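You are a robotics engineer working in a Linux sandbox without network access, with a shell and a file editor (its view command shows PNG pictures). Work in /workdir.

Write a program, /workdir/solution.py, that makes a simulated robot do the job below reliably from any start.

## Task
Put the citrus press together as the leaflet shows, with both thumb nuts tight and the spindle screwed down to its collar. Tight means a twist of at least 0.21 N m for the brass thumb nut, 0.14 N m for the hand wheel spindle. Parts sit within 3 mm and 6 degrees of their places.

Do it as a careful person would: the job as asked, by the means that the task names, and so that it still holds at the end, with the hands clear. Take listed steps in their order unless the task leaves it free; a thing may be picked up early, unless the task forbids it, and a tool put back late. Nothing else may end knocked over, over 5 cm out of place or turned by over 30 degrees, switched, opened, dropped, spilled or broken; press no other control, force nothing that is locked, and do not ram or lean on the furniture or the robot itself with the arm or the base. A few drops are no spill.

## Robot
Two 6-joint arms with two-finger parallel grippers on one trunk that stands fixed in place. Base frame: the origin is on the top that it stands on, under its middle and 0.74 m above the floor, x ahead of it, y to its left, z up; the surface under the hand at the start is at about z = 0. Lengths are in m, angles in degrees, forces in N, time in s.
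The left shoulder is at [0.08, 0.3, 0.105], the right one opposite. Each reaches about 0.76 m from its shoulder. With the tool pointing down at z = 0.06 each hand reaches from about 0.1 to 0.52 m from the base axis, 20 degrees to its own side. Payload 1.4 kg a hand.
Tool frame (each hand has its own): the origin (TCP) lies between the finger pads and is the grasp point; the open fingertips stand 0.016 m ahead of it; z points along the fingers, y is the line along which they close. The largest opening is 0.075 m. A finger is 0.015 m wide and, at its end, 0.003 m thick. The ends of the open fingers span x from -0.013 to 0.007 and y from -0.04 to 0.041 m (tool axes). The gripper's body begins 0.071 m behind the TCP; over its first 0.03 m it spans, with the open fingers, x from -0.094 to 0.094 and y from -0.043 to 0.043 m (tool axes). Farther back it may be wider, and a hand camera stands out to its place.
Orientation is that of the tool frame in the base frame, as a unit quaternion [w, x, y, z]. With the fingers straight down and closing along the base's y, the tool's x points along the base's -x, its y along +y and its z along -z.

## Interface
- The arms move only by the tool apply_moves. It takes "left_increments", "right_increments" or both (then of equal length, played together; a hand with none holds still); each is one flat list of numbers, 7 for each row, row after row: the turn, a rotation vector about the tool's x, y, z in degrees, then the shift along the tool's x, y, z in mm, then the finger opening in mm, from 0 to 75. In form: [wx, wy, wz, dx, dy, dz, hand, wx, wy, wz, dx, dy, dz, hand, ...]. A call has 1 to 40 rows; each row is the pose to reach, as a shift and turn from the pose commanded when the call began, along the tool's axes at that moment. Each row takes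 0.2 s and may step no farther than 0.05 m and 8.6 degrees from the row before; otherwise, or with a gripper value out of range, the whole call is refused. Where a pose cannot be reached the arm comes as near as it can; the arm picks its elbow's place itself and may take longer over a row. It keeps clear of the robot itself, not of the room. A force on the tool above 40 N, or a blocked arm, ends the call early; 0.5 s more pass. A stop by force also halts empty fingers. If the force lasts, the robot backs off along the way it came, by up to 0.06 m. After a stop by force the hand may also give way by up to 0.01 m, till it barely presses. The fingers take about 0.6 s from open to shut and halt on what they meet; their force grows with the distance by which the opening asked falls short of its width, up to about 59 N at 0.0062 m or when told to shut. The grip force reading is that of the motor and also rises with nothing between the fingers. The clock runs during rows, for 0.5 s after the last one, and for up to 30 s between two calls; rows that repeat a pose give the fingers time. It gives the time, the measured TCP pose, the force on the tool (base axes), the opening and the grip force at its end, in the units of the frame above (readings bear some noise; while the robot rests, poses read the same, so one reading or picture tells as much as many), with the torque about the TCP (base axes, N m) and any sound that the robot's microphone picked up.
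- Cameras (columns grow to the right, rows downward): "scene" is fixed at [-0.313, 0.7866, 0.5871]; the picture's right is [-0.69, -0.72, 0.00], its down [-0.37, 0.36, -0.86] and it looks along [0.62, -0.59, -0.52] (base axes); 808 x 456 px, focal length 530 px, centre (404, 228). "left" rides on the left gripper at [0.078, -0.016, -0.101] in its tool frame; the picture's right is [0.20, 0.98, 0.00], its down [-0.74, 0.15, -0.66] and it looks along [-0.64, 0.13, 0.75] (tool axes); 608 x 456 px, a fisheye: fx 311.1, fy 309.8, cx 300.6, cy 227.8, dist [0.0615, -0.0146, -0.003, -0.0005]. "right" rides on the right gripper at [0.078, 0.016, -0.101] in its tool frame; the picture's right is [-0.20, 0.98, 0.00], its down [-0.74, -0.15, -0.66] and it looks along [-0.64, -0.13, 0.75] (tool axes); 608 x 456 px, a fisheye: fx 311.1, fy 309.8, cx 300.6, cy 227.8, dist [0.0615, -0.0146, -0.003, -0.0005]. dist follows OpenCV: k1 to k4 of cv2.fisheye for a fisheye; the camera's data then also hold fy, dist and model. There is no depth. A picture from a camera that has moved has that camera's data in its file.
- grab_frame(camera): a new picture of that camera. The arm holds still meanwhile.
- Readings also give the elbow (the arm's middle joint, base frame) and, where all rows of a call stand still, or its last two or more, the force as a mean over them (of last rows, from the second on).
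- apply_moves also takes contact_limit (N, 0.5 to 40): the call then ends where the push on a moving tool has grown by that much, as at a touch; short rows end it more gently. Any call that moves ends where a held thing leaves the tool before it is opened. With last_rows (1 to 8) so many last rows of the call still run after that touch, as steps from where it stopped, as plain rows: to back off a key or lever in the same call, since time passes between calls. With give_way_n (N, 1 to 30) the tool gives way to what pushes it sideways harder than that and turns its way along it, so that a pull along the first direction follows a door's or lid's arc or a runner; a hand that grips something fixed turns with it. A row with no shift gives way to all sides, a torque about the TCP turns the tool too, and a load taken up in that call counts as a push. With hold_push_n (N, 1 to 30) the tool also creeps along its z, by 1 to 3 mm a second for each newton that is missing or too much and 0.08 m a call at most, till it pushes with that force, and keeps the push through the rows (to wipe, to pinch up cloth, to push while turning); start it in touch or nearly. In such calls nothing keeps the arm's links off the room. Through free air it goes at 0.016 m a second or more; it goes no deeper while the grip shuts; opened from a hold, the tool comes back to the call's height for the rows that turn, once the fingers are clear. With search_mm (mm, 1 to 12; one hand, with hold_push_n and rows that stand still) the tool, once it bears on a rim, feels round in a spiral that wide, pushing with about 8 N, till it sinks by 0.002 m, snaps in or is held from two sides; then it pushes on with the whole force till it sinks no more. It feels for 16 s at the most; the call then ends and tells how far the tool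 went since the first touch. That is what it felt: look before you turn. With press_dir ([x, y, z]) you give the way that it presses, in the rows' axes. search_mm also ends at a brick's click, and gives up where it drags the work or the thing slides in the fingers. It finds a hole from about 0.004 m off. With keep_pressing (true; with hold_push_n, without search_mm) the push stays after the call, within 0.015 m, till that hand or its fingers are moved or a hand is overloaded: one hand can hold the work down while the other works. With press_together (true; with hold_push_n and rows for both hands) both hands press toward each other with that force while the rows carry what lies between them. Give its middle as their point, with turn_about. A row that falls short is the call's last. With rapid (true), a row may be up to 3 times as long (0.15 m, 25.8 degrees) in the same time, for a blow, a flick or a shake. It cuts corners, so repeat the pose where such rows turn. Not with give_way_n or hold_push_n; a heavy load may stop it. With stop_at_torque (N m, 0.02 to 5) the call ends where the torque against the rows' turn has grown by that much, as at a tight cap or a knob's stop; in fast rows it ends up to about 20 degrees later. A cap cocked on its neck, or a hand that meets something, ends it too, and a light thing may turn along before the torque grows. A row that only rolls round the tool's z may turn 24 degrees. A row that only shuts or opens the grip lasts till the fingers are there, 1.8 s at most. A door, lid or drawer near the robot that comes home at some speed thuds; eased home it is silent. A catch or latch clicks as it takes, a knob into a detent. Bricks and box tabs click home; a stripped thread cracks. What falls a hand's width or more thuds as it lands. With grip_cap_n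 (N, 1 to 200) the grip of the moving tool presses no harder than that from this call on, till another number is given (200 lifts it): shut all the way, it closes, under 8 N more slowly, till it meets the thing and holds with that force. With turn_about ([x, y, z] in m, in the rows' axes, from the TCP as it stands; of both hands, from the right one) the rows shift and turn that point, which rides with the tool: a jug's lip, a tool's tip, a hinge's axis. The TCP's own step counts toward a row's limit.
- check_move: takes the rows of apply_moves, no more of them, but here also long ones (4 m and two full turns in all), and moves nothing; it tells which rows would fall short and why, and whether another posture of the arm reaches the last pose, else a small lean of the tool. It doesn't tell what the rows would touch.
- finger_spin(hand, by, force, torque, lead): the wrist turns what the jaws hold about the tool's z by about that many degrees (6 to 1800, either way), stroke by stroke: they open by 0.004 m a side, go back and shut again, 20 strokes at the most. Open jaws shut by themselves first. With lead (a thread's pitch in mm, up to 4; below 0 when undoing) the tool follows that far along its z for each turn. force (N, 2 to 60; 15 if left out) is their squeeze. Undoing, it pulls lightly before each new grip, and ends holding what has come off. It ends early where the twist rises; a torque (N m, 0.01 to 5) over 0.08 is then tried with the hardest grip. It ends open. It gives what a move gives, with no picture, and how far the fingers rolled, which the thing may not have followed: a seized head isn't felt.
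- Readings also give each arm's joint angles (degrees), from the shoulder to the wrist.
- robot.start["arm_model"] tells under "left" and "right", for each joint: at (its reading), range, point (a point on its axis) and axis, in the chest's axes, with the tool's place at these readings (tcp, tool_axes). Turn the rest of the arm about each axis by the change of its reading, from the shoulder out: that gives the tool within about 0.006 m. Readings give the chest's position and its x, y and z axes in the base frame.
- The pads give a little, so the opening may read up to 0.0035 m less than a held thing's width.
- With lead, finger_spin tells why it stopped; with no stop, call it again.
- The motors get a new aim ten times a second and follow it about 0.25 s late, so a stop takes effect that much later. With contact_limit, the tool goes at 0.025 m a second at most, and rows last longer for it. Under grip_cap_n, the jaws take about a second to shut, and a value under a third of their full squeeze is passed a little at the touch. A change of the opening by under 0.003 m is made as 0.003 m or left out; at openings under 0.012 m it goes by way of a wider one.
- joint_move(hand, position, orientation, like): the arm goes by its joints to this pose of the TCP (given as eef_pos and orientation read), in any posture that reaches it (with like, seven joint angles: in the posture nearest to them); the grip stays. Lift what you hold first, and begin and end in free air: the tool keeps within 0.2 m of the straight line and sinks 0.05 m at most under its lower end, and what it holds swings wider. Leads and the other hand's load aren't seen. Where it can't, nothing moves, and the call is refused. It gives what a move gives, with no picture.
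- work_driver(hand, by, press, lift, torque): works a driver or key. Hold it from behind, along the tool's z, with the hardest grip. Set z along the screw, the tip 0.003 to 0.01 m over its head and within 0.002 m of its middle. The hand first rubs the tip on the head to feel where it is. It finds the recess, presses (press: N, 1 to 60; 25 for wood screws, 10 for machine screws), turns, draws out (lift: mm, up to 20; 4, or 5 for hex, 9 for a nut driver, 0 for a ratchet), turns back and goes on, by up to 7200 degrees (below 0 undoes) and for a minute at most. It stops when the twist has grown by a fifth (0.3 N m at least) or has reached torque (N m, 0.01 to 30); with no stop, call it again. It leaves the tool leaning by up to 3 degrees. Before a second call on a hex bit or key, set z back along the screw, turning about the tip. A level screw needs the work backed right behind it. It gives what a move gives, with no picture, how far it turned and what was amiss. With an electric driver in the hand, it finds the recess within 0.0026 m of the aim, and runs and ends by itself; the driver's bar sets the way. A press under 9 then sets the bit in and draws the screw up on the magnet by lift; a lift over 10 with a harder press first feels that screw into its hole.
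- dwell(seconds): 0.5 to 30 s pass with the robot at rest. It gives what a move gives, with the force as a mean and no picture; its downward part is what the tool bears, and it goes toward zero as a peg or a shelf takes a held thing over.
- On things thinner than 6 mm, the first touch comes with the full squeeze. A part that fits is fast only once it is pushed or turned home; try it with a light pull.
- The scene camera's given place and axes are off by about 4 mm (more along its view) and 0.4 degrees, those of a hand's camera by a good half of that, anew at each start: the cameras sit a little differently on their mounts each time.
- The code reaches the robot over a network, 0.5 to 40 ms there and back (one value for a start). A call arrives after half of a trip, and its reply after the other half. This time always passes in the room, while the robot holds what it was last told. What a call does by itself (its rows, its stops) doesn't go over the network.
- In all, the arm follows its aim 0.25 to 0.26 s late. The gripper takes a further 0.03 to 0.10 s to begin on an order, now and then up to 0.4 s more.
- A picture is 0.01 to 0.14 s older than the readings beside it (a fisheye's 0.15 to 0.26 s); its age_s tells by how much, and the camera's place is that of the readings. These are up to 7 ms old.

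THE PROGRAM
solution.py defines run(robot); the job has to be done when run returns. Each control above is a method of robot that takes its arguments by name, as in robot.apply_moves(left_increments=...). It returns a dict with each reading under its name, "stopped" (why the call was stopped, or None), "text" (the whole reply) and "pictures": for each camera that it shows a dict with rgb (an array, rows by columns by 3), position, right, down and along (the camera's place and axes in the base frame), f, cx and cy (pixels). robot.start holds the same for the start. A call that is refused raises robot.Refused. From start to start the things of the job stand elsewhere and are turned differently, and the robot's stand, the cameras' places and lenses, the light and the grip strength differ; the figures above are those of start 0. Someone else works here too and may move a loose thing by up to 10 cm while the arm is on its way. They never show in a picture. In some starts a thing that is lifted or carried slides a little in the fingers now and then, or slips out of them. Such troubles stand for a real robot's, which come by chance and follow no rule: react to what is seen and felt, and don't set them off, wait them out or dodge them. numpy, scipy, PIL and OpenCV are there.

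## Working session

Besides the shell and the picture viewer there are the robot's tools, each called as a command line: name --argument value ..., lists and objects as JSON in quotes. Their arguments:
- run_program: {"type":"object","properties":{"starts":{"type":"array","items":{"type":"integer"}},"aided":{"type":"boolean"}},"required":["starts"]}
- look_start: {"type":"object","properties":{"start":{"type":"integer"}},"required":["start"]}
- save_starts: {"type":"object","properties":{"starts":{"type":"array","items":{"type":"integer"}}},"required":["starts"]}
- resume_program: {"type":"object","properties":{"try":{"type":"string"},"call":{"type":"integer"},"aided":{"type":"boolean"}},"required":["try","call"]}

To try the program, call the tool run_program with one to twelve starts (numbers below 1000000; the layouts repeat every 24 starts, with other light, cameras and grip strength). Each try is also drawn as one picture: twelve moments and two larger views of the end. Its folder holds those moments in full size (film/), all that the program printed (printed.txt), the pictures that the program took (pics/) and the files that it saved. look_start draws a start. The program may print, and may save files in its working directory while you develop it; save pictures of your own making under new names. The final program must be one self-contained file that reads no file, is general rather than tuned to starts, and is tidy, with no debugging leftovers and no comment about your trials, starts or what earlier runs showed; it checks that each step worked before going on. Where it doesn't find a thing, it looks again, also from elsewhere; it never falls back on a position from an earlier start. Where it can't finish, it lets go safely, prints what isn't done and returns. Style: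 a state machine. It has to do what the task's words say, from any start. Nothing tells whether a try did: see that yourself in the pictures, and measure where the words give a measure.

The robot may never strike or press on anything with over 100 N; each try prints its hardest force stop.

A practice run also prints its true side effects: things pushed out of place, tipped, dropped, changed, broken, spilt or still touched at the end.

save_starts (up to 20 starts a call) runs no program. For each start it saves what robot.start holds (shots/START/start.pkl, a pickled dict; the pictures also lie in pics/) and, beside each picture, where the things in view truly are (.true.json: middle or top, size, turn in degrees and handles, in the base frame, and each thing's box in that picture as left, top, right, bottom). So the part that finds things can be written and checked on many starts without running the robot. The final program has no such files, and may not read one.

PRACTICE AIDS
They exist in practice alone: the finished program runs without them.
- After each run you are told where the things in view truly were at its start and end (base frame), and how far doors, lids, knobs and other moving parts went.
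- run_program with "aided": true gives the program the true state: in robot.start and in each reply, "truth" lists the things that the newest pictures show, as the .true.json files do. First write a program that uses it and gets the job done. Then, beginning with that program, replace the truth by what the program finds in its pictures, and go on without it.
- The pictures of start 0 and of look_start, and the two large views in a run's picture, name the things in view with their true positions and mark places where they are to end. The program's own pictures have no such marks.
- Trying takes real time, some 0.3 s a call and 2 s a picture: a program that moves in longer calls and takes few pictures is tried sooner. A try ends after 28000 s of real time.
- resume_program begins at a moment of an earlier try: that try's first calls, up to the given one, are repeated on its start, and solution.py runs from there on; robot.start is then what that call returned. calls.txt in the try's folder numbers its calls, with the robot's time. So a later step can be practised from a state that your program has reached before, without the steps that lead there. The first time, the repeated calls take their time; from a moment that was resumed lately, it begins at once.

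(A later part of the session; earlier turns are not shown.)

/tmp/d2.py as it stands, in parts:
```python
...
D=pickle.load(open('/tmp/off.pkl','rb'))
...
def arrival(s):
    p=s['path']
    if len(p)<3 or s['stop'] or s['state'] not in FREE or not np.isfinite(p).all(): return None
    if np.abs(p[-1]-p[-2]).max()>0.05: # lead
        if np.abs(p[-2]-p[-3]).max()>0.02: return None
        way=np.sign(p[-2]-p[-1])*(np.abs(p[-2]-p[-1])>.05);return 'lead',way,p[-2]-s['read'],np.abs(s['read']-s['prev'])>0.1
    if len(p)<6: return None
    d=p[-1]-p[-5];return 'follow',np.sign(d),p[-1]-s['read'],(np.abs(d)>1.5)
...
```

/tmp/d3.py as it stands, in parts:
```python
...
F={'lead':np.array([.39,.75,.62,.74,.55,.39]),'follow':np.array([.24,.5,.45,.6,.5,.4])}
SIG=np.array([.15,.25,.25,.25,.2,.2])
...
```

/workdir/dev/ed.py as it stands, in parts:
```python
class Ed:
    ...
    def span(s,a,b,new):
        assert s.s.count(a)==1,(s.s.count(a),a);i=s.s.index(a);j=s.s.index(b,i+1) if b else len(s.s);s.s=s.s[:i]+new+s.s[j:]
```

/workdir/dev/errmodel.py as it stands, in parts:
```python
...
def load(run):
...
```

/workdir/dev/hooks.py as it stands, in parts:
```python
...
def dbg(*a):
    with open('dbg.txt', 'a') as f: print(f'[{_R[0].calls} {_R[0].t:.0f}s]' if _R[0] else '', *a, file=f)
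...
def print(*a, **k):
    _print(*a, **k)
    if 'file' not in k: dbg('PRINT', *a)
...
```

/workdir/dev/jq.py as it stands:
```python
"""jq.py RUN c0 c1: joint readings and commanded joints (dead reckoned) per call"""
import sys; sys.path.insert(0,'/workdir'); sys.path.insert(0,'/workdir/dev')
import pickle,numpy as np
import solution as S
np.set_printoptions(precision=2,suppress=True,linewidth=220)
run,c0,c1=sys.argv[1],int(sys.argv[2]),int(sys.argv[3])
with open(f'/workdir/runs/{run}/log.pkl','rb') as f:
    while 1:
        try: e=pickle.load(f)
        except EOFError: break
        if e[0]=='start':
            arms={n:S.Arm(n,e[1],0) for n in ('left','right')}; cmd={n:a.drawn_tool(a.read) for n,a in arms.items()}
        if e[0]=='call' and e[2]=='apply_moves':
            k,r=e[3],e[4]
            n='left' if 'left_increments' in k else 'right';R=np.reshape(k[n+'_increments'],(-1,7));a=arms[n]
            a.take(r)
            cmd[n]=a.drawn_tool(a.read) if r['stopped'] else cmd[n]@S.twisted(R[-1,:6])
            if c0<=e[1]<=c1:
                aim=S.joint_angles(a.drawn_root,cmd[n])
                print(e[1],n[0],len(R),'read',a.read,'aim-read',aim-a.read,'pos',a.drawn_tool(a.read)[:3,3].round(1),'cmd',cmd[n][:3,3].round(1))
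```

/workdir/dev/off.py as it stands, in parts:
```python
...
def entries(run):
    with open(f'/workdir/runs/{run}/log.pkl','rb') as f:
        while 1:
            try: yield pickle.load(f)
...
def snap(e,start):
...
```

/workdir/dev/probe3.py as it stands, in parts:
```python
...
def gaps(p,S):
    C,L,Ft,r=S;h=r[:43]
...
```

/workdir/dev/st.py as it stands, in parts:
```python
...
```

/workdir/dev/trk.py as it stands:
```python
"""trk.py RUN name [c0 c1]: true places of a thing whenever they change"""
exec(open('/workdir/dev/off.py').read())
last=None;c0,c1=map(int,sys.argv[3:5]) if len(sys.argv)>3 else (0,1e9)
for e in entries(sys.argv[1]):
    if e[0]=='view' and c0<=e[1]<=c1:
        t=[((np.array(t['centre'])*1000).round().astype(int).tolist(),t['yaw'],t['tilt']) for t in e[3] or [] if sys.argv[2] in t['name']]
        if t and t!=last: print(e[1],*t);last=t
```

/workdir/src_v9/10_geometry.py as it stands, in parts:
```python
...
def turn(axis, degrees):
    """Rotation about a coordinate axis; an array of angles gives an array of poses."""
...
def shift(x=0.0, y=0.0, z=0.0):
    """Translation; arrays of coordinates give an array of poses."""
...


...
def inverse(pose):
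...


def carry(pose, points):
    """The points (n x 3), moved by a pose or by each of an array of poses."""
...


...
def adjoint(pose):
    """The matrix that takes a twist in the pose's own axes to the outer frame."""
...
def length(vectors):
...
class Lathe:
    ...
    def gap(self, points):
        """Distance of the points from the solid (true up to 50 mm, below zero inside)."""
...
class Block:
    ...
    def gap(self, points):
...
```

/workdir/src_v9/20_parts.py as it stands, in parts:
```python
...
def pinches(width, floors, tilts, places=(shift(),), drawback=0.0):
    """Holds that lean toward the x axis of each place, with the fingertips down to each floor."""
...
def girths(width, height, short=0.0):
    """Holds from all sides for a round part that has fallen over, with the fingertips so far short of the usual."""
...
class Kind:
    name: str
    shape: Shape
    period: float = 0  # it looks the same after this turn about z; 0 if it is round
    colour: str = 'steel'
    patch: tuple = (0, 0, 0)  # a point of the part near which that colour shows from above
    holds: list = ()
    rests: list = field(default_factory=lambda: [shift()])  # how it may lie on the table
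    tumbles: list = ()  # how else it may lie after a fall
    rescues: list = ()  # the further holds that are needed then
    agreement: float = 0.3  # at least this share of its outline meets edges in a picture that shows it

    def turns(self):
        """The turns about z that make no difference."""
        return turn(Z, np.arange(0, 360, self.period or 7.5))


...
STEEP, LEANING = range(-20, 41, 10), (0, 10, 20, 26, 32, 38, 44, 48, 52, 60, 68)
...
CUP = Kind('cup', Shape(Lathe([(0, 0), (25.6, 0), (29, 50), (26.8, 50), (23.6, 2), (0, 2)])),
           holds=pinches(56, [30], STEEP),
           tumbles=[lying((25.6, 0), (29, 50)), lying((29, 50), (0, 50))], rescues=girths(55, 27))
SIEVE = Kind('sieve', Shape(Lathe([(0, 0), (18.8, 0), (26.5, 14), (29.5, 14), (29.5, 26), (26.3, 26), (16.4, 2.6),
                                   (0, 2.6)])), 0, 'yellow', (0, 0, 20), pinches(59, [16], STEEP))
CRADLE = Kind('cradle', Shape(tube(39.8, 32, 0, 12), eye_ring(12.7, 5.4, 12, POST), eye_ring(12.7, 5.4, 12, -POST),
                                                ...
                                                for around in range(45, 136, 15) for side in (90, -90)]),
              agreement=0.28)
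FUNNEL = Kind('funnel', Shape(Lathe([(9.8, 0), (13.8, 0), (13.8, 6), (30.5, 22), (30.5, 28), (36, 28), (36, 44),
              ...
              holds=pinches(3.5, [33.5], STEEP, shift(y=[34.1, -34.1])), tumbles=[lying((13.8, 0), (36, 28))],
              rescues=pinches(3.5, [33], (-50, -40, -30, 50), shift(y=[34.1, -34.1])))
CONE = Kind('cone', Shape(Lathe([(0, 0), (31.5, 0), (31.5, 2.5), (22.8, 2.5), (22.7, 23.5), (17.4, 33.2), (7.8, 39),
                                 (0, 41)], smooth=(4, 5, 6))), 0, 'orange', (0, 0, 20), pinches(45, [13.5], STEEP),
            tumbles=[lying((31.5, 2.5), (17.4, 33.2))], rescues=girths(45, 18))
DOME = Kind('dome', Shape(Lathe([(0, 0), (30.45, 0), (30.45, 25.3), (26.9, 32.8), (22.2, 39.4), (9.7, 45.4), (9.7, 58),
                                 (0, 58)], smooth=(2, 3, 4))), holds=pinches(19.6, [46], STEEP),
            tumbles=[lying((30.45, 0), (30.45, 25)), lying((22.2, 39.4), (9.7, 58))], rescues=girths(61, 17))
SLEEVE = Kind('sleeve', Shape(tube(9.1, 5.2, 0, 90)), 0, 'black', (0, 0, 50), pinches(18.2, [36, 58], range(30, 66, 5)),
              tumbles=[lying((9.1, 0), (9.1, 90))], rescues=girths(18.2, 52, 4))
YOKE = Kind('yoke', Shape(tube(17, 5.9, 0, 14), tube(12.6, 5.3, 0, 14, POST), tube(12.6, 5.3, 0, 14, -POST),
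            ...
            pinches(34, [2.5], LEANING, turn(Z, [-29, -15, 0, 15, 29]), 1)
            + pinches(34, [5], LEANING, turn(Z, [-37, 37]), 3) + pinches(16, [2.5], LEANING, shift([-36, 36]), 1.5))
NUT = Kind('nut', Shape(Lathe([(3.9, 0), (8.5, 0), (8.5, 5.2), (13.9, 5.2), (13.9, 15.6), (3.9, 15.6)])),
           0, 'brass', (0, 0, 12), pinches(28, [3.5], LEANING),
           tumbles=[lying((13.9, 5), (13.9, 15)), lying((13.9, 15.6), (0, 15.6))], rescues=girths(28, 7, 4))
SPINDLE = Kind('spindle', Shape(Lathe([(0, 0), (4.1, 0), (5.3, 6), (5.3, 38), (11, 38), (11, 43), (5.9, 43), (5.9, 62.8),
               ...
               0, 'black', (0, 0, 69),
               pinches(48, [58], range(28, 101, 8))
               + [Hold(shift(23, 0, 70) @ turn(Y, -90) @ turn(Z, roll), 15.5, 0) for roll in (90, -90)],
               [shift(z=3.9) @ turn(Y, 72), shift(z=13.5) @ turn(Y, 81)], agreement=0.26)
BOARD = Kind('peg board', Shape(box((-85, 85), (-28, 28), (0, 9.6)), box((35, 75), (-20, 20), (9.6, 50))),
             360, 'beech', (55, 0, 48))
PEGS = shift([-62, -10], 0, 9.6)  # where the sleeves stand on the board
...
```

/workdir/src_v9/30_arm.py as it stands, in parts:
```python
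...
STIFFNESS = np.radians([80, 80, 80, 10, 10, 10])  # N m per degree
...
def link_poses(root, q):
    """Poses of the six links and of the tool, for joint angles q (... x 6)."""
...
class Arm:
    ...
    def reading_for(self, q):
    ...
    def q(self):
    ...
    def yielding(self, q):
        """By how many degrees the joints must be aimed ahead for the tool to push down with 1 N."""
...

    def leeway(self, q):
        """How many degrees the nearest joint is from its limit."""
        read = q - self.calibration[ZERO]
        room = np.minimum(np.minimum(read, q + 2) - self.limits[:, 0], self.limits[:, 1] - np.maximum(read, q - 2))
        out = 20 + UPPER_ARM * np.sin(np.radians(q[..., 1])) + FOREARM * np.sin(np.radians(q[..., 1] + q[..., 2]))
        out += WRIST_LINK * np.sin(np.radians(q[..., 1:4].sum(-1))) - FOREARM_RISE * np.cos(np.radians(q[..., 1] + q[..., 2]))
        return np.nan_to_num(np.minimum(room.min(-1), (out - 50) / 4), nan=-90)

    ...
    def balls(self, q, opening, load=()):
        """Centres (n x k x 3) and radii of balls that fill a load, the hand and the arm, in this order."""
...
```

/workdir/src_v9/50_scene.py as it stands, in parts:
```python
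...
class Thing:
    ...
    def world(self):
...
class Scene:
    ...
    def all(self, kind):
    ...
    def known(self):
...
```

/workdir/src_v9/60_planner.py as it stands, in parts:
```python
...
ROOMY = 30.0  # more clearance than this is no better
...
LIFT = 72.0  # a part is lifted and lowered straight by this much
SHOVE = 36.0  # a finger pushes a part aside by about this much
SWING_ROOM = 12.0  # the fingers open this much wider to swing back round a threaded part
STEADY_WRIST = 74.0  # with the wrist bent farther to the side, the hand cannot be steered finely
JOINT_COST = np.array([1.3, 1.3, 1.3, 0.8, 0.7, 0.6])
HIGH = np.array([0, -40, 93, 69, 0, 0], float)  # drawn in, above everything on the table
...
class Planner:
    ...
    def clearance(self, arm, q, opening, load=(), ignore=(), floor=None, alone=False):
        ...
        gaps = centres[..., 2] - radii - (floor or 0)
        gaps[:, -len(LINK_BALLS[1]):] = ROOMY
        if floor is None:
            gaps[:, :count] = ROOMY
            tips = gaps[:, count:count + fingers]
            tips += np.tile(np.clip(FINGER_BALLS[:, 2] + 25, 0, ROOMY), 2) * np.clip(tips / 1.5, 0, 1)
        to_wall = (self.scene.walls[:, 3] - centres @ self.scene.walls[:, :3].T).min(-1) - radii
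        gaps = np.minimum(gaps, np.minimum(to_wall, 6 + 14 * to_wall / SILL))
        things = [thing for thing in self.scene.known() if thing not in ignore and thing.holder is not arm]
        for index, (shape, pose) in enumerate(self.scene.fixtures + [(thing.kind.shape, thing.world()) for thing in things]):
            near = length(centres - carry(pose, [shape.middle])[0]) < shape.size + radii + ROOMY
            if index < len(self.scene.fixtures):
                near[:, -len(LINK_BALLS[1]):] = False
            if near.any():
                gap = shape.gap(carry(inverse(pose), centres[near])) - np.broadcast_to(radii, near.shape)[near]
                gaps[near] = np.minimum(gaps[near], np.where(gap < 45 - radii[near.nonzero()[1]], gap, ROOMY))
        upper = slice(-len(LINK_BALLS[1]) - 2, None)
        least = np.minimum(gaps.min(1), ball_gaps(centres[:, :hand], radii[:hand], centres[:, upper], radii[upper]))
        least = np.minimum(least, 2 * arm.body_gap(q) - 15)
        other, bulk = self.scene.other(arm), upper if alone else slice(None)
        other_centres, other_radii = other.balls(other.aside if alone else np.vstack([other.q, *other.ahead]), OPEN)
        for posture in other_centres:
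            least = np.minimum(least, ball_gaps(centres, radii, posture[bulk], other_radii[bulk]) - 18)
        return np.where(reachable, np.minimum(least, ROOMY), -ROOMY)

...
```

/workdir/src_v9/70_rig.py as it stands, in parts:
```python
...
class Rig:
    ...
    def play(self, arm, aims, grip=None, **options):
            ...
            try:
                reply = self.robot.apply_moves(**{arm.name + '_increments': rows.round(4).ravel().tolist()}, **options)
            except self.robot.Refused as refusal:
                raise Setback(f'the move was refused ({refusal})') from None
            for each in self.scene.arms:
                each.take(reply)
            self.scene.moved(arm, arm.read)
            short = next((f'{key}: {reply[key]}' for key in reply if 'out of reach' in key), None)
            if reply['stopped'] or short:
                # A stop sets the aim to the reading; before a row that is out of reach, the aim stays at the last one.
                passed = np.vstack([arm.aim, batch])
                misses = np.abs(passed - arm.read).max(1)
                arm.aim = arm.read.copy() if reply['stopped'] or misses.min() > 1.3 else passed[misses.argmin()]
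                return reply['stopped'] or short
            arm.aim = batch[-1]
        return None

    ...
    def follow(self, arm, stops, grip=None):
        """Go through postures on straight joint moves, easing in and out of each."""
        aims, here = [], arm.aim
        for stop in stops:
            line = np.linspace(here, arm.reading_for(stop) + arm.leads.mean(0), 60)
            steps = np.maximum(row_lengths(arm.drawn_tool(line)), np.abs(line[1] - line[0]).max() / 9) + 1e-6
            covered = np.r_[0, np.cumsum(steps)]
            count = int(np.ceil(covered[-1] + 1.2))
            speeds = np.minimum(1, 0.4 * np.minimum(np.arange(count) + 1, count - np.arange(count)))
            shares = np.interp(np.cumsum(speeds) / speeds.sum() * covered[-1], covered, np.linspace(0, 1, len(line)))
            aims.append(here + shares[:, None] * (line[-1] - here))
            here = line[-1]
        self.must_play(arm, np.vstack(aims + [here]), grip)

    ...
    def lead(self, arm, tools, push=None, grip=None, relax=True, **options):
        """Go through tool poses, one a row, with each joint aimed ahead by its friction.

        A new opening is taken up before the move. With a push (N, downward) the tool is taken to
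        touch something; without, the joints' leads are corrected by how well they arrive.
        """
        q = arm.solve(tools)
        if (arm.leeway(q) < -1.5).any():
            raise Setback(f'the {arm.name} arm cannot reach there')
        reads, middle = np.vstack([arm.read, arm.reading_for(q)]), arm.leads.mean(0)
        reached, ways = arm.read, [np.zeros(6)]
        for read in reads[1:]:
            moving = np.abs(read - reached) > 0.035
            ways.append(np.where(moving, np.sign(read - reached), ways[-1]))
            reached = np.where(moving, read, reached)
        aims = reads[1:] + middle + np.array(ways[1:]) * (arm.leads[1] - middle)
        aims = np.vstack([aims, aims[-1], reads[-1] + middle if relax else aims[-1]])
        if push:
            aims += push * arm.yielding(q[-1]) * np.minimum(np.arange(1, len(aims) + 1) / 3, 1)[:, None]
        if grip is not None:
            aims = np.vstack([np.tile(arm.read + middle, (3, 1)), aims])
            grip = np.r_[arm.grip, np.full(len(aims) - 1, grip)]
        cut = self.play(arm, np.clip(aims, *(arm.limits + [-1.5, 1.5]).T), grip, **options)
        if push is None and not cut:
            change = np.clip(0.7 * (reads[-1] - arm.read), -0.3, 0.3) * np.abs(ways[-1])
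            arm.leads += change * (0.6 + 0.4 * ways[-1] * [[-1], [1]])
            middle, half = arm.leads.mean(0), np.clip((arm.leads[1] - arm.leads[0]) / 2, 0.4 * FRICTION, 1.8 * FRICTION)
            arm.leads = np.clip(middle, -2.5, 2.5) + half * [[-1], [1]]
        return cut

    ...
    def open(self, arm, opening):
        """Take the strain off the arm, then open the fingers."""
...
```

```bash
cd /workdir; python3 dev/trk.py 019_start38 'press base' 470 500; cat > /tmp/d5.py <<'E'
exec(open('/workdir/dev/st.py').read())
for run,calls in (('019_start38',(478,485,487,495)),):
  for e in entries(run):
    if e[0]=='start': st=e[1]
    if e[0]=='view' and e[1] in calls:
        sc,v=snap(e,st);a=v.arm;q=a.q;links=link_poses(a.root,q)
        print(e[1],'q',q.round(1),'lag',(a.aim-a.read).round(1))
        c,r=a.balls(q,a.opening);c=c[0];n=len(c)
        for t in sc.known():
            g=t.kind.shape.gap(carry(inverse(t.world()),c[-13:]))-r[-13:]
            if g.min()<25 and length(t.world()[:3,3]-c[-13:][g.argmin()])<150:
                p=carry(t.world(),[t.kind.shape.middle])
                print('   ',t.name,'gap %.0f'%g.min(),'ball',g.argmin(),'in upper arm',carry(inverse(links[1]),p)[0].round(),'in forearm',carry(inverse(links[2]),p)[0].round())
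E
python3 /tmp/d5.py; python3 dev/jq.py 019_start59 612 700 | cut -c1-170 | head -60
```

```text
473 ([321, 262, 121], -89.0, 0)
485 ([320, 262, 121], -89.0, 0)
487 ([325, 262, 123], -89.0, 2)
489 ([320, 262, 121], -89.0, 0)
478 q [-30.1  50.2  39.7  68.2 -44.4  36.8] lag [ 0.1  1.3  0.   0.  -0.  -0.1]
    yoke gap -5 ball 8 in upper arm [ 49.  89. 241.] in forearm [ 13.  89. -52.]
    nut gap -3 ball 8 in upper arm [ 60.  27. 279.] in forearm [ 50.  27. -37.]
485 q [-30.1  51.2  57.7  52.6 -44.7  37.4] lag [-0.1  1.   0.  -0.4 -0.2  0.1]
    yoke gap -7 ball 8 in upper arm [ 45.  90. 242.] in forearm [ 26.  90. -43.]
    nut gap -7 ball 8 in upper arm [ 56.  28. 280.] in forearm [ 56.  28. -16.]
487 q [-29.6  51.9  35.3  71.4 -45.   37.5] lag [-0.5  2.9  0.9 -0.3 -0.1  0. ]
    yoke gap -10 ball 8 in upper arm [ 42.  87. 243.] in forearm [  7.  87. -47.]
    nut gap -10 ball 8 in upper arm [ 52.  25. 281.] in forearm [ 44.  25. -33.]
495 q [-38.7  46.5  50.3  47.5 -17.5  -6. ] lag [ 0.2  0.9 -0.5 -0.5 -0.4 -0.3]
    nut gap 8 ball 9 in upper arm [ 73.  68. 269.] in forearm [ 60.  68. -43.]
613 l 16 read [ -9.13   4.97  92.08  11.49 -46.01 -64.1 ] aim-read [-0.06  0.63  0.58 -1.11 -0.27 -0.55] pos [471.   85.1 328. ] cmd [473.3  83.8 322.8]
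615 l 30 read [-53.02  30.87  78.47  19.79  49.6   88.  ] aim-read [-0.18  1.25 -0.74 -0.36  0.63  0.31] pos [497.1 -22.3 212.2] cmd [498.7 -25.8 207.9]
617 l 15 read [-21.06 -27.27 121.72  39.3   38.57  98.9 ] aim-read [-0.43  0.55 -0.32  0.88 -0.15 -0.47] pos [371.2 327.9 262.9] cmd [371.4 325.3 260.1]
619 l 28 read [109.73  -1.02  55.98  74.4    0.52   3.2 ] aim-read [-0.04  0.01 -0.24  0.68 -0.43 -0.78] pos [-58.3 618.3 372.3] cmd [-55.6 617.  371.7]
620 r 34 read [24.58 41.89 57.99 37.6  25.    2.6 ] aim-read [-0.08 -0.26  1.57 -1.1  -0.09  0.61] pos [545.5   1.5 123.8] cmd [544.6   0.5 118.5]
621 r 6 read [23.85 50.48 43.39 44.   25.69  2.2 ] aim-read [-0.44 -0.65  1.45 -0.66 -0.08  0.1 ] pos [569.1   5.8 121.2] cmd [569.8   1.1 119.7]
623 r 4 read [23.93 50.42 44.2  42.64 25.8   2.3 ] aim-read [-0.24 -1.42  1.35 -0.81 -0.29  0.83] pos [570.7   7.7 119.6] cmd [570.9   4.9 126.7]
624 r 6 read [32.85 42.95 37.31 74.25  4.52 -1.9 ] aim-read [-0.22 -1.74  0.6   0.17 -0.45  0.04] pos [469.3 -21.7 163.2] cmd [467.7 -26.5 174.2]
626 r 18 read [ 48.39  33.84  63.9   18.72 -46.52  96.6 ] aim-read [-0.2  -1.24  0.5  -0.52 -0.78  0.62] pos [537.6 101.5 257. ] cmd [537.8  95.4 268.8]
628 r 31 read [  44.17   42.35   50.99   25.57    9.69 -105.3 ] aim-read [-0.67  0.44  0.23 -0.17  0.32 -0.24] pos [547.4 154.4 237.3] cmd [552.9 150.2 231.3]
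630 r 21 read [24.8  42.78 59.12 36.13 24.01  9.3 ] aim-read [-0.88 -1.88  2.77 -0.36  0.61  0.79] pos [544.7   5.9 112. ] cmd [540.4  -3.2 113.6]
631 r 6 read [23.31 49.64 45.71 43.75 25.32  9.  ] aim-read [-0.46 -1.04  2.51 -1.66 -0.01  0.18] pos [564.6   1.8 117. ] cmd [565.5  -2.8 114.6]
633 r 7 read [23.29 54.22 36.92 50.32 24.3   8.8 ] aim-read [-0.41 -1.74  3.84 -2.46 -0.33  0.52] pos [568.   0. 113.] cmd [569.   -4.6 110.9]
634 r 6 read [23.3  53.9  38.53 48.54 23.91  8.7 ] aim-read [-0.47 -1.62  2.37 -1.01 -0.03  0.53] pos [570.5   0.1 109.2] cmd [570.1  -5.  112.5]
635 r 3 read [23.29 53.64 39.19 48.63 23.91  8.8 ] aim-read [-0.52 -1.42  1.65 -0.96  0.05  0.37] pos [568.6  -0.8 107.5] cmd [570.   -5.5 113.3]
636 r 13 read [23.42 48.88 56.69 31.7  24.11  8.4 ] aim-read [-0.63  1.95  3.02 -1.52 -0.12  0.73] pos [572.5   2.6  77.1] cmd [568.6  -5.8  41.6]
638 r 7 read [22.91 53.48 38.82 49.23 24.41  9.  ] aim-read [-0.31 -1.09  2.19 -1.25 -0.32  0.12] pos [568.6  -3.5 110.8] cmd [569.3  -7.5 110. ]
640 r 14 read [23.25 48.94 56.13 32.95 23.1   8.2 ] aim-read [-0.58  2.39  3.42 -2.19  1.12  0.43] pos [573.1  -2.   76.5] cmd [567.1  -7.4  36.8]
642 r 7 read [22.82 54.23 37.92 50.11 24.5   7.8 ] aim-read [-0.31 -1.25  2.53 -1.8  -0.    0.73] pos [568.7  -5.  107.1] cmd [569.6  -7.5 107.3]
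644 r 13 read [23.2  48.71 56.62 31.72 23.3   8.2 ] aim-read [-0.46  2.54  3.33 -1.27  0.87  0.77] pos [575.4  -1.   78.4] cmd [566.4  -6.9  35.7]
646 r 15 read [23.59 46.3  63.6  22.3  21.5  11.  ] aim-read [-0.52  1.85  3.21  2.36  0.95  1.71] pos [582.2   3.2  76.7] cmd [562.1  -7.3  33.6]
647 r 14 read [23.55 46.03 64.42 21.31 21.79 11.2 ] aim-read [-0.53  2.3   2.35  3.41  0.81  1.71] pos [582.    3.7  76.6] cmd [561.7  -7.3  32.2]
648 r 14 read [23.55 46.35 63.39 22.81 22.19 11.8 ] aim-read [-0.54  2.16  3.32  2.07  0.57  1.29] pos [580.    4.4  77.3] cmd [561.   -7.2  30.8]
649 r 14 read [23.63 46.26 63.81 22.32 22.12 11.9 ] aim-read [-0.65  2.43  2.96  2.72  0.65  1.31] pos [579.7   5.1  76.5] cmd [560.   -7.7  28.4]
650 r 14 read [23.63 46.15 64.03 22.05 22.1  11.9 ] aim-read [-0.71  2.71  2.73  3.17  0.71  1.4 ] pos [579.8   5.1  76.7] cmd [559.5  -8.4  26.4]
651 r 8 read [22.95 55.66 36.97 51.29 24.69  9.5 ] aim-read [-0.45 -1.9   3.77 -2.24  0.23  0.22] pos [565.5  -3.1  97.5] cmd [565.2  -7.4  97.5]
652 r 4 read [23.01 56.66 35.8  52.23 24.71 10.1 ] aim-read [-0.62 -1.23  3.67 -1.78  0.45  0.5 ] pos [564.6  -2.3  93.3] cmd [563.5  -7.9  87.1]
653 r 15 read [ 22.39   3.56 100.22  53.34  22.1   95.99] aim-read [-0.55 -0.99  0.6   0.26 -0.71  0.93] pos [367.6 -61.6 175.1] cmd [367.8 -67.4 176.3]
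655 r 10 read [18.94 25.5  53.17 48.57 27.38 65.2 ] aim-read [-0.67 -0.72  1.23 -1.29  0.18 -0.12] pos [508.7 -27.5 312.4] cmd [511.3 -32.6 313.9]
657 r 29 read [  52.89   25.73   74.6    46.59  -26.5  -106.4 ] aim-read [-0.1   0.32  0.7  -0.15 -0.75 -0.2 ] pos [455.9  37.9 193.7] cmd [456.8  34.9 188. ]
659 r 21 read [24.73 44.15 57.28 43.1  28.29  2.8 ] aim-read [-0.84 -0.16  1.37 -1.78  0.68  0.52] pos [523.5   2.5 100.4] cmd [527.9  -2.   97.5]
660 r 8 read [22.78 62.48 24.53 58.26 29.41  1.4 ] aim-read [-0.57 -2.9   5.25 -3.01  0.4   0.49] pos [566.4   2.4  95.1] cmd [567.2  -2.1  98.5]
662 r 4 read [22.83 62.76 24.8  58.33 29.49  1.8 ] aim-read [-0.62 -0.69  2.23 -1.09  0.35  0.53] pos [564.9   2.9  90.9] cmd [566.1  -2.   87.1]
663 r 20 read [ 34.85  25.86  84.8   37.22 -27.92 -84.8 ] aim-read [-0.2  -1.26  1.73 -1.43 -0.78 -0.15] pos [ 527.7 -116.2  140.3] cmd [ 526.5 -121.2  143.9]
665 r 30 read [16.2  31.46 62.38 48.   19.91 76.2 ] aim-read [-0.89 -0.37  0.9  -0.78  0.55  0.64] pos [543.2 -58.6 197.4] cmd [546.  -64.9 197.6]
667 r 31 read [  47.52   31.68   31.49   81.2     3.2  -108.  ] aim-read [-0.09 -1.28  1.74 -0.57 -0.88  0.12] pos [423.3  48.8 304.6] cmd [423.2  43.7 306.8]
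669 r 22 read [25.57 41.05 61.81 33.23 14.   18.4 ] aim-read [-0.81 -0.2   2.53 -1.94  0.49  0.9 ] pos [556.8  -2.6 111.9] cmd [558.   -8.8 102. ]
671 r 6 read [24.93 43.89 58.97 35.47 15.81 17.2 ] aim-read [-0.55 -1.08  1.77 -1.53  0.33  0.14] pos [558.9  -4.1  99. ] cmd [560.5  -8.4 101.5]
672 r 7 read [25.03 43.84 58.51 34.69 15.8  16.8 ] aim-read [-0.63 -1.22  2.03 -0.99  0.28  0.37] pos [562.4  -1.7 104.1] cmd [561.9  -7.8 105.1]
673 r 6 read [24.98 43.72 58.72 34.61 15.79 16.7 ] aim-read [-0.61 -1.27  1.7  -0.86  0.24  0.33] pos [562.3  -2.4 104.1] cmd [562.4  -8.1 107.5]
674 r 6 read [25.   43.49 58.8  34.8  15.8  16.6 ] aim-read [-0.63 -1.23  1.43 -0.96  0.19  0.32] pos [561.4  -2.7 105.3] cmd [562.8  -8.2 110.2]
675 r 13 read [24.96 44.62 72.48 19.28 15.78 16.3 ] aim-read [-0.53 -0.71  0.96 -0.61  0.11  0.61] pos [561.2  -3.5  38.5] cmd [562.3  -8.1  40.8]
677 r 3 read [25.28 44.92 71.91 20.14 15.81 16.8 ] aim-read [-0.61 -0.4   0.63 -0.56  0.06  0.29] pos [558.7  -0.7  37.6] cmd [561.3  -5.8  38.8]
678 r 3 read [25.12 45.19 71.41 20.31 15.81 16.5 ] aim-read [-0.47 -0.49  0.93 -0.7   0.    0.49] pos [560.8  -1.7  37.7] cmd [562.   -5.9  38.1]
679 r 3 read [25.17 45.2  71.33 20.43 15.8  16.7 ] aim-read [-0.52 -0.39  0.81 -0.85 -0.04  0.33] pos [560.4  -1.2  37.9] cmd [562.9  -5.7  38.4]
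680 r 3 read [25.18 45.17 71.33 20.14 15.8  16.6 ] aim-read [-0.5  -0.26  0.63 -0.57 -0.1   0.38] pos [561.3  -0.7  38.8] cmd [563.5  -5.3  38.6]
681 r 17 read [21.48 44.79 71.94 20.44 19.1  14.  ] aim-read [-0.76 -0.46  0.97 -0.35 -0.5  -0.11] pos [571.7 -29.2  39.7] cmd [573.7 -38.1  38.3]
682 r 13 read [20.83 43.59 57.81 36.52 18.58 13.19] aim-read [-0.27 -1.02  1.64 -1.13 -0.18  0.46] pos [575.5 -36.8 108.2] cmd [575.4 -39.9 109.8]
683 r 17 read [  4.45  -5.98 119.68  18.19  43.28 109.81] aim-read [-0.88 -1.3   1.45 -1.05  0.5   0.82] pos [ 422.7 -127.   223.7] cmd [ 420.3 -132.2  225.7]
685 r 12 read [25.16 18.79 87.56 47.05 40.79 41.89] aim-read [-0.27  0.27 -0.01 -0.05 -0.64  0.14] pos [374.2  -7.6 167.2] cmd [377.1  -9.6 164.2]
687 r 12 read [ 5.04 33.64 55.   75.64 29.99 85.59] aim-read [-0.81 -0.38  1.39 -0.5  -0.53  0.61] pos [ 507.2 -138.8  200.8] cmd [ 508.2 -146.3  196.1]
689 r 25 read [-108.83    0.26   54.89   80.45    1.09   -0.4 ] aim-read [-1.87 -1.48  1.93 -0.69  0.06 -0.98] pos [ -42.1 -608.   355.7] cmd [ -51.1 -600.1  354.9]
```

```bash
cd /workdir; cat > /tmp/d6.py <<'E'
exec(open('/tmp/d3.py').read().split("print('none ")[0])
import re,collections
by=collections.defaultdict(list)
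for run,r in D.items():
    grips=[(int(m.group(1)),m.group(2)) for m in re.finditer(r'\[(\d+) \d+s\]   gripped (\w+)',open(f'/workdir/runs/{run}/dbg.txt').read())]
    for S in r.values():
        for s in S:
            a=arrival(s)
            if not a or s['state'] not in('deliver','line_up','grasp','reach'): continue
            kind,way,lag,m=a;m=m&(way!=0);o=lag-way*F[kind]
            name=[n for c,n in grips if c<=s['call']][-1] if s['held'] else 'none'
            h=np.degrees((adjoint(shift(*-s['tool'][:3,3]))@s['J'])[5])/1000/STIFFNESS
            w=m/SIG**2
            if m[1:4].all() and (h*w)@h>3: by[name].append((h*w)@o/((h*w)@h))
for k,v in by.items(): print(k,len(v),'weight N: %.2f %.2f %.2f'%tuple(np.percentile(v,[25,50,75])))
s=D['019_start38']['left'][100];Jt=adjoint(shift(*-s['tool'][:3,3]))@s['J'];print('mm per N',(Jt@(np.degrees(Jt[5])/1000/STIFFNESS))[3:])
E
python3 /tmp/d6.py; cat dev/feas.py dev/lays.py
```

```text
none 706 weight N: -0.19 0.04 0.29
cradle 104 weight N: 0.97 1.15 1.32
sleeve 178 weight N: 0.05 0.31 0.47
yoke 125 weight N: 2.00 2.24 2.50
nut 176 weight N: 0.47 0.74 1.05
cone 64 weight N: 0.18 0.36 0.55
dome 68 weight N: 0.79 0.98 1.20
spindle 107 weight N: 0.53 0.90 1.21
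cup 59 weight N: 0.48 0.81 1.07
sieve 11 weight N: 0.07 0.16 0.37
funnel 49 weight N: 0.54 0.84 1.10
mm per N [ 2.   -1.92  3.38]
exec(open('/workdir/dev/lays.py').read())
for s in map(int,sys.argv[1:]):
    sc,pl=scene_of(s);out=[];t0=time.time()
    for a in sc.arms: a.read=a.aim=a.reading_for(a.aside)
    out.append('aside %s'%[int(pl.clearance(a,a.aside,OPEN,floor=100)[0]) for a in sc.arms])
    for step in STEPS:
        c=[t for t in sc.all(step.kind) if not t.fitted];goal=seat_of(sc,step)
        rs=[(pl.transfer(th,pl.takings(th,Place(th.world())),goal),th) for th in c];r,th=max(rs,key=lambda x:x[0][0] if x[0] else 0)
        if r and r[0]>22: out.append('%s:%s%d/%.0f'%(th.name[:3],r[1].name[0],tilt_of(r[2]),r[0]))
        else:
            sp=pl.stopover(th,pl.takings(th,Place(th.world())),goal);out.append(th.name[:4].upper()+('[%.0f]'%r[0] if r else '')+(':relay/%.0f/z%.0f'%(sp[0],sp[3].world[2,3]) if sp is not None else ':NORELAY'))
        if step.thread:
            b=pl.best_swing(th,goal);out.append('(%s%d %d)'%(b[0].name[0],tilt_of(b[1]),b[3].max()) if b else '(NOSWING)')
        sc.put(th,goal.world,sc.base,[0]*6);th.fitted=True
    print(s,round(time.time()-t0)," ".join(o for i,o in enumerate(out) if i in(0,9) or i>9 or not o[0].islower()),flush=True)
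exec(open('/workdir/dev/st.py').read())
LAY=pickle.load(open('/workdir/dev/layouts.pkl','rb'))
def scene_of(s,upto=0):
    T,sp=LAY[s];sc=Scene(start_of(s));seed(sc,T);lf=sc.things[1];turned=abs(heading(lf.pose[:3,1]))>25
    a=np.radians(-45 if turned else 0);n=np.array([np.cos(a),np.sin(a),0]);sc.walls=np.array([[*n,n@lf.pose[:3,3]+106]]);sc.wall_found=True
    t=[t for t in T if 'spindle' in t['name']][0];h=heading(sp[:3,Z]) if s!=14 else 170
    P=turn(Z,h)@(SPINDLE.rests[0] if t['tilt']<76 else shift(z=13.5)@turn(Y,81));P[:2,3]+=np.array(t['centre'][:2])*1000-carry(P,[SPINDLE.shape.middle])[0,:2];sc.all(SPINDLE)[0].pose=P
    pl=Planner(sc);pl.floor=CRUISE
    for a in sc.arms: a.read=a.aim=a.reading_for(HIGH+[35*a.side,0,0,0,0,0])
    for step in STEPS[:upto]:
        th=[t for t in sc.all(step.kind) if not t.fitted][0];sc.put(th,sc.base.pose@step.seat,sc.base,[0]*6);th.fitted=True
    return sc,pl
def seat_of(sc,step): return Place(sc.base.pose@step.seat,step.narrows[0]-step.seat[2,3]+7,sc.base,step.thread is not None)
def tilt_of(h): return int(round(angle_between(h.tool[:3,2],-np.eye(3)[2])))
```

```bash
cd /workdir; (python3 dev/feas.py $(seq 0 11) > /tmp/f0a.txt &  python3 dev/feas.py $(seq 12 23) > /tmp/f0b.txt; wait); cat /tmp/f0a.txt /tmp/f0b.txt
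python3 - <<'E'
exec(open('dev/ed.py').read())
with Ed('src/20_parts.py') as e:
    e.r("""    agreement: float = 0.3  # at least""","""    weight: float = 0.0  # N
    agreement: float = 0.3  # at least""")
    e.r("holds=pinches(56, [30], STEEP),\n","holds=pinches(56, [30], STEEP), weight=0.8,\n")
    e.r("pinches(59, [16], STEEP))","pinches(59, [16], STEEP), weight=0.15)")
    e.r("              agreement=0.28)","              weight=1.1, agreement=0.28)")
    e.r("shift(y=[34.1, -34.1])))\nCONE","shift(y=[34.1, -34.1])), weight=0.8)\nCONE")
    e.r("rescues=girths(45, 18))","rescues=girths(45, 18), weight=0.3)")
    e.r("holds=pinches(19.6, [46], STEEP),\n","holds=pinches(19.6, [46], STEEP), weight=0.95,\n")
    e.r("rescues=girths(18.2, 52, 4))","rescues=girths(18.2, 52, 4), weight=0.25)")
    e.r("shift([-36, 36]), 1.5))","shift([-36, 36]), 1.5),\n            weight=2.2)")
    e.r("pinches(28, [3.5], LEANING),\n","pinches(28, [3.5], LEANING), weight=0.7,\n")
    e.r("pinches(48, [58], range(28, 101, 8))\n","pinches(48, [58], (-40, -30, -20, *range(28, 101, 8)))\n")
    e.r("turn(Y, 81)], agreement=0.26)","turn(Y, 81)], weight=0.9, agreement=0.26)")
    e.r("360, 'beech', (55, 0, 48))","360, 'beech', (55, 0, 48), pinches(40, [32], range(0, 41, 10), shift(55) @ turn(Z, [0, 90, 180, 270])))")
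with Ed('src/30_arm.py') as e:
    e.r('''    def leeway(self, q):''','''    def bias(self, q):
        """By how many degrees a resting joint must be aimed ahead, above all to bear the load."""
        return self.leads.mean(0) - (self.load.kind.weight * self.yielding(q) if self.load else 0)

    def leeway(self, q):''')
with Ed('src/70_rig.py') as e:
    e.span("            if reply['stopped'] or short:","            arm.aim = batch[-1]","""            if reply['stopped']:  # a stop sets both arms' aims to their readings
                for each in self.scene.arms:
                    each.aim = each.read.copy()
                return reply['stopped']
            if short:  # the aim stays at the last row that could be reached
                passed = np.vstack([arm.aim, batch])
                misses = np.abs(passed - arm.read).max(1)
                arm.aim = arm.read.copy() if misses.min() > 1.3 else passed[misses.argmin()]
                return short
""")
    e.r("""        aims, here = [], arm.aim
""","""        aims, here = [], arm.aim
        arm.leads -= arm.leads.mean(0) / 2  # what was learnt in one posture holds but partly for the next
""")
    e.r("arm.reading_for(stop) + arm.leads.mean(0), 60)","arm.reading_for(stop) + arm.bias(stop), 60)")
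    e.r("reads, middle = np.vstack([arm.read, arm.reading_for(q)]), arm.leads.mean(0)","reads, bias = np.vstack([arm.read, arm.reading_for(q)]), arm.bias(q[-1])")
    e.r("aims = reads[1:] + middle + np.array(ways[1:]) * (arm.leads[1] - middle)","aims = reads[1:] + bias + np.array(ways[1:]) * (arm.leads[1] - arm.leads[0]) / 2")
    e.r("reads[-1] + middle if relax","reads[-1] + bias if relax")
    e.r("np.tile(arm.read + middle, (3, 1))","np.tile(arm.read + bias, (3, 1))")
with Ed('src/60_planner.py') as e:
    e.r("SHOVE = 36.0  # a finger pushes a part aside by about this much\n","DRAG = 36.0  # the peg board may be slid aside by this much\nLINK_MARGIN = 8.0  # the arm's links keep this much farther off things than the hand\n")
    e.r("STEADY_WRIST = 74.0  # with the wrist bent farther to the side, the hand cannot be steered finely\n",
        "# With the wrist bent farther to the side, or the elbow straighter, the hand cannot be steered finely.\nSTEADY_WRIST, STEADY_ELBOW = 74.0, 46.0\n")
    e.r("""        things = [thing for thing in self.scene.known() if thing not in ignore and thing.holder is not arm]
""","""        things = [thing for thing in self.scene.known() if thing not in ignore and thing.holder is not arm]
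        wider = np.broadcast_to(radii + LINK_MARGIN * (np.arange(len(radii)) >= hand), gaps.shape)
""")
    e.r("""shape.size + radii + ROOMY""","""shape.size + wider + ROOMY""")
    e.r("""                gap = shape.gap(carry(inverse(pose), centres[near])) - np.broadcast_to(radii, near.shape)[near]
                gaps[near] = np.minimum(gaps[near], np.where(gap < 45 - radii[near.nonzero()[1]], gap, ROOMY))
""","""                gap = shape.gap(carry(inverse(pose), centres[near]))
                gaps[near] = np.minimum(gaps[near], np.where(gap < 45, gap - wider[near], ROOMY))
""")
E
sed -n 110,230p src/10_geometry.py
```

```text
0 4 aside [30, 30] CRAD:relay/39/z0 yok:l38/38 nut:r44/36 (r60 120) nut:l44/36 (l48 112) SPIN:relay/26/z4 (l60 112)
1 3 aside [30, 30] DOME:relay/35/z0 yok:l38/38 nut:l44/31 (l44 75) nut:l48/33 (l48 112) spi:l76/35 (l68 112)
2 3 aside [30, 30] yok:l38/37 nut:l44/36 (r52 112) nut:l44/35 (l44 97) spi:l76/33 (l68 112)
3 2 aside [30, 30] yok:l38/38 nut:r44/36 (l60 120) nut:r38/36 (r48 112) spi:r76/29 (l68 112)
4 4 aside [30, 22] yok:l44/25 nut:l44/36 (l52 112) NUT:relay/33/z0 (l44 82) SPIN:relay/25/z4 (l60 112)
5 12 aside [30, 20] yok:l48/30 NUT:relay/28/z50 (r68 90) nut:l44/35 (l68 127) spi:r76/35 (l76 112)
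6 2 aside [30, 30] yok:l48/29 nut:l44/35 (l48 105) nut:l44/35 (l48 105) spi:r84/35 (r84 112)
7 2 aside [30, 30] yok:l32/36 nut:r44/35 (r60 120) nut:l44/35 (l48 105) SPIN:relay/28/z4 (r76 120)
8 3 aside [30, 30] DOME:relay/35/z0 yok:l38/37 nut:l44/36 (l44 105) nut:l44/36 (l68 120) spi:r84/24 (l68 112)
9 4 aside [30, 19] yok:l44/34 nut:l38/36 (r60 120) NUT:relay/35/z0 (l60 112) SPIN:relay/28/z4 (r76 120)
10 2 aside [30, 30] yok:r32/37 nut:r44/36 (l68 127) nut:r44/35 (r48 105) spi:r68/35 (l76 112)
11 1 aside [30, 30] yok:l38/37 nut:l44/35 (r68 120) nut:l44/24 (r68 82) SPIN:NORELAY (r76 112)
12 2 aside [30, 30] yok:l32/37 nut:l44/35 (l44 97) nut:l38/34 (l48 97) spi:l84/31 (l60 105)
13 2 aside [30, 30] yok:l38/38 nut:l38/36 (r60 120) nut:l44/34 (l52 97) spi:r84/34 (r68 112)
14 3 aside [30, 30] yok:l38/29 nut:l44/36 (l44 105) nut:l44/35 (l52 105) SPIN:relay/27/z4 (l68 97)
15 2 aside [30, 30] yok:l44/36 nut:l44/35 (l68 127) nut:l44/35 (r68 120) spi:r76/23 (l68 120)
16 2 aside [30, 30] yok:l38/37 nut:l44/31 (l44 75) nut:r44/36 (l60 120) spi:r84/35 (l76 120)
17 3 aside [30, 19] YOKE:relay/24/z0 nut:l44/35 (l68 127) nut:l48/30 (l68 82) SPIN[22]:relay/27/z4 (l68 112)
18 3 aside [30, 30] yok:l38/38 nut:r48/32 (r68 120) nut:l44/34 (l38 90) SPIN[21]:relay/35/z4 (r76 120)
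19 2 aside [30, 30] yok:r44/36 nut:r44/36 (r48 112) nut:r44/28 (l68 90) spi:r60/35 (l76 120)
20 2 aside [30, 30] yok:l44/32 nut:l44/35 (l48 105) nut:l44/35 (l60 105) spi:l76/33 (l60 90)
21 2 aside [30, 30] yok:l38/38 nut:l44/35 (l48 105) nut:r38/36 (r68 127) spi:l44/33 (r76 120)
22 3 aside [30, 30] yok:l38/38 nut:r48/31 (r68 120) NUT[21]:relay/36/z0 (l38 97) spi:r76/35 (r76 112)
23 2 aside [30, 30] yok:l38/38 nut:l44/36 (l44 105) nut:l38/31 (r68 112) spi:l60/35 (r84 112)
        return self.gaps[row.astype(int), column.astype(int)]

    def outline(self, eye, spacing):
        """Points and directions along the rims, and along the flanks as seen from the eye."""
        pieces, eye = [], eye - self.at
        for index, (radius, height) in enumerate(self.profile):
            if radius > 0:
                count = 4 * max(2, int(round(np.pi * radius / spacing / 2)))
                angle = (np.arange(count) + 0.5) * 2 * np.pi / count
                if index in self.smooth:
                    dr, dz = np.diff(self.profile[index - 1:index + 2], axis=0).T
                    facing = np.outer(eye[0] * np.cos(angle) + eye[1] * np.sin(angle) - radius, dz) - (eye[2] - height) * dr
                    angle = angle[facing.prod(1) < 0]
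                cos, sin = np.cos(angle), np.sin(angle)
                pieces.append((np.c_[radius * cos, radius * sin, 0 * sin + height], np.c_[-sin, cos, 0 * sin]))
        for (r0, z0), (r1, z1) in zip(self.profile, self.profile[1:]):
            if z1 - z0 < 1.5 or r0 + r1 == 0:
                continue
            grazing = (r0 + (r1 - r0) * (eye[2] - z0) / (z1 - z0)) / max(np.hypot(eye[0], eye[1]), 1e-6)
            if abs(grazing) < 1:
                for angle in np.arctan2(eye[1], eye[0]) + np.arccos(grazing) * np.array([1, -1]):
                    cos, sin = np.cos(angle), np.sin(angle)
                    pieces.append(along(np.array([r0 * cos, r0 * sin, z0]), np.array([r1 * cos, r1 * sin, z1]), spacing))
        points, directions = map(np.vstack, zip(*pieces))
        return points + self.at, directions

    def hides(self, eye, points):
        """Whether the solid lies between the eye and each point."""
        ray, eye = points - eye, eye - self.at
        reach = length(ray)[:, None]
        dx, dy, dz = (ray / reach).T[:, :, None]
        (r0, z0), (r1, z1) = self.profile.T, np.roll(self.profile, -1, 0).T
        flat = z0 == z1
        slope = (r1 - r0) / np.where(flat, 1, z1 - z0)
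        radius = r0 + slope * (eye[2] - z0)
        a = dx * dx + dy * dy - (slope * dz) ** 2
        b = eye[0] * dx + eye[1] * dy - radius * slope * dz
        root = b * b - a * (eye[0] ** 2 + eye[1] ** 2 - radius ** 2)
        with np.errstate(divide='ignore', invalid='ignore'):
            run = (z0 - eye[2]) / dz
            hit = flat & (run > 0) & (run < reach - SKIN)
            across = np.hypot(eye[0] + run * dx, eye[1] + run * dy)
            hit &= (across - r0) * (across - r1) < 0
            for sign in (1, -1):
                run = (sign * np.sqrt(root) - b) / a
                height = eye[2] + run * dz
                hit |= ~flat & (run > 0) & (run < reach - SKIN) & ((height - z0) * (height - z1) < 0)
        return hit.any(1)


class Block:
    """A convex solid with flat faces, from its corners."""

    def __init__(self, corners):
        self.points = np.array(corners, float)
        self.faces = np.unique(ConvexHull(self.points).equations.round(6), axis=0)
        touching = np.abs(self.points @ self.faces[:, :3].T + self.faces[:, 3]) < 1e-2
        self.edges = np.argwhere(np.triu(touching.astype(int) @ touching.T >= 2, 1))

    def corners(self):
        return self.points

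    def gap(self, points):
        return (points @ self.faces[:, :3].T + self.faces[:, 3]).max(1)

    def outline(self, eye, spacing):
        return tuple(map(np.vstack, zip(*[along(*self.points[edge], spacing) for edge in self.edges])))

    def hides(self, eye, points):
        ray = points - eye
        reach = length(ray)
        closing = (ray / reach[:, None]) @ self.faces[:, :3].T
        run = -(self.faces[:, :3] @ eye + self.faces[:, 3]) / np.where(closing == 0, 1e-12, closing)
        enter = np.where(closing < 0, run, 0).max(1)
        return enter < np.minimum(np.where(closing < 0, np.inf, run).min(1), reach) - SKIN


def box(x, y, z):
    return Block([(i, j, k) for i in x for j in y for k in z])


def tube(outer, inner, low, high, x=0.0):
    return Lathe([(inner, low), (outer, low), (outer, high), (inner, high)], x)


def eye_ring(outer, inner, high, x=0.0):
    """A tube whose hole is chamfered at both ends."""
    return Lathe([(inner + 1.2, 0), (outer, 0), (outer, high), (inner + 1.2, high), (inner, high - 1.2), (inner, 1.2)], x)


class Shape:
    """A rigid thing made of solids."""

    def __init__(self, *solids):
        self.solids = solids
        corners = np.vstack([solid.corners() for solid in solids])
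        self.low, self.high = corners.min(0), corners.max(0)
        self.middle = (self.low + self.high) / 2
        self.size = length(self.high - self.low) / 2

    def gap(self, points):
        return np.min([solid.gap(points) for solid in self.solids], 0)

    def hides(self, eye, points):
        ray = unit(points - eye)
        passing = np.flatnonzero(length(np.cross(ray, self.middle - eye)) < self.size)
        hidden = np.zeros(len(points), bool)
        if len(passing):
            hidden[passing] = np.any([solid.hides(eye, points[passing]) for solid in self.solids], 0)
        return hidden

    def edges(self, eye, spacing):
        return tuple(map(np.vstack, zip(*[solid.outline(eye, spacing) for solid in self.solids])))

    def outline(self, eye, spacing):
        """The edge points that the thing itself does not hide, with their directions."""
        points, directions = self.edges(eye, spacing)
        shown = ~self.hides(eye, points)
        return points[shown], directions[shown]
```

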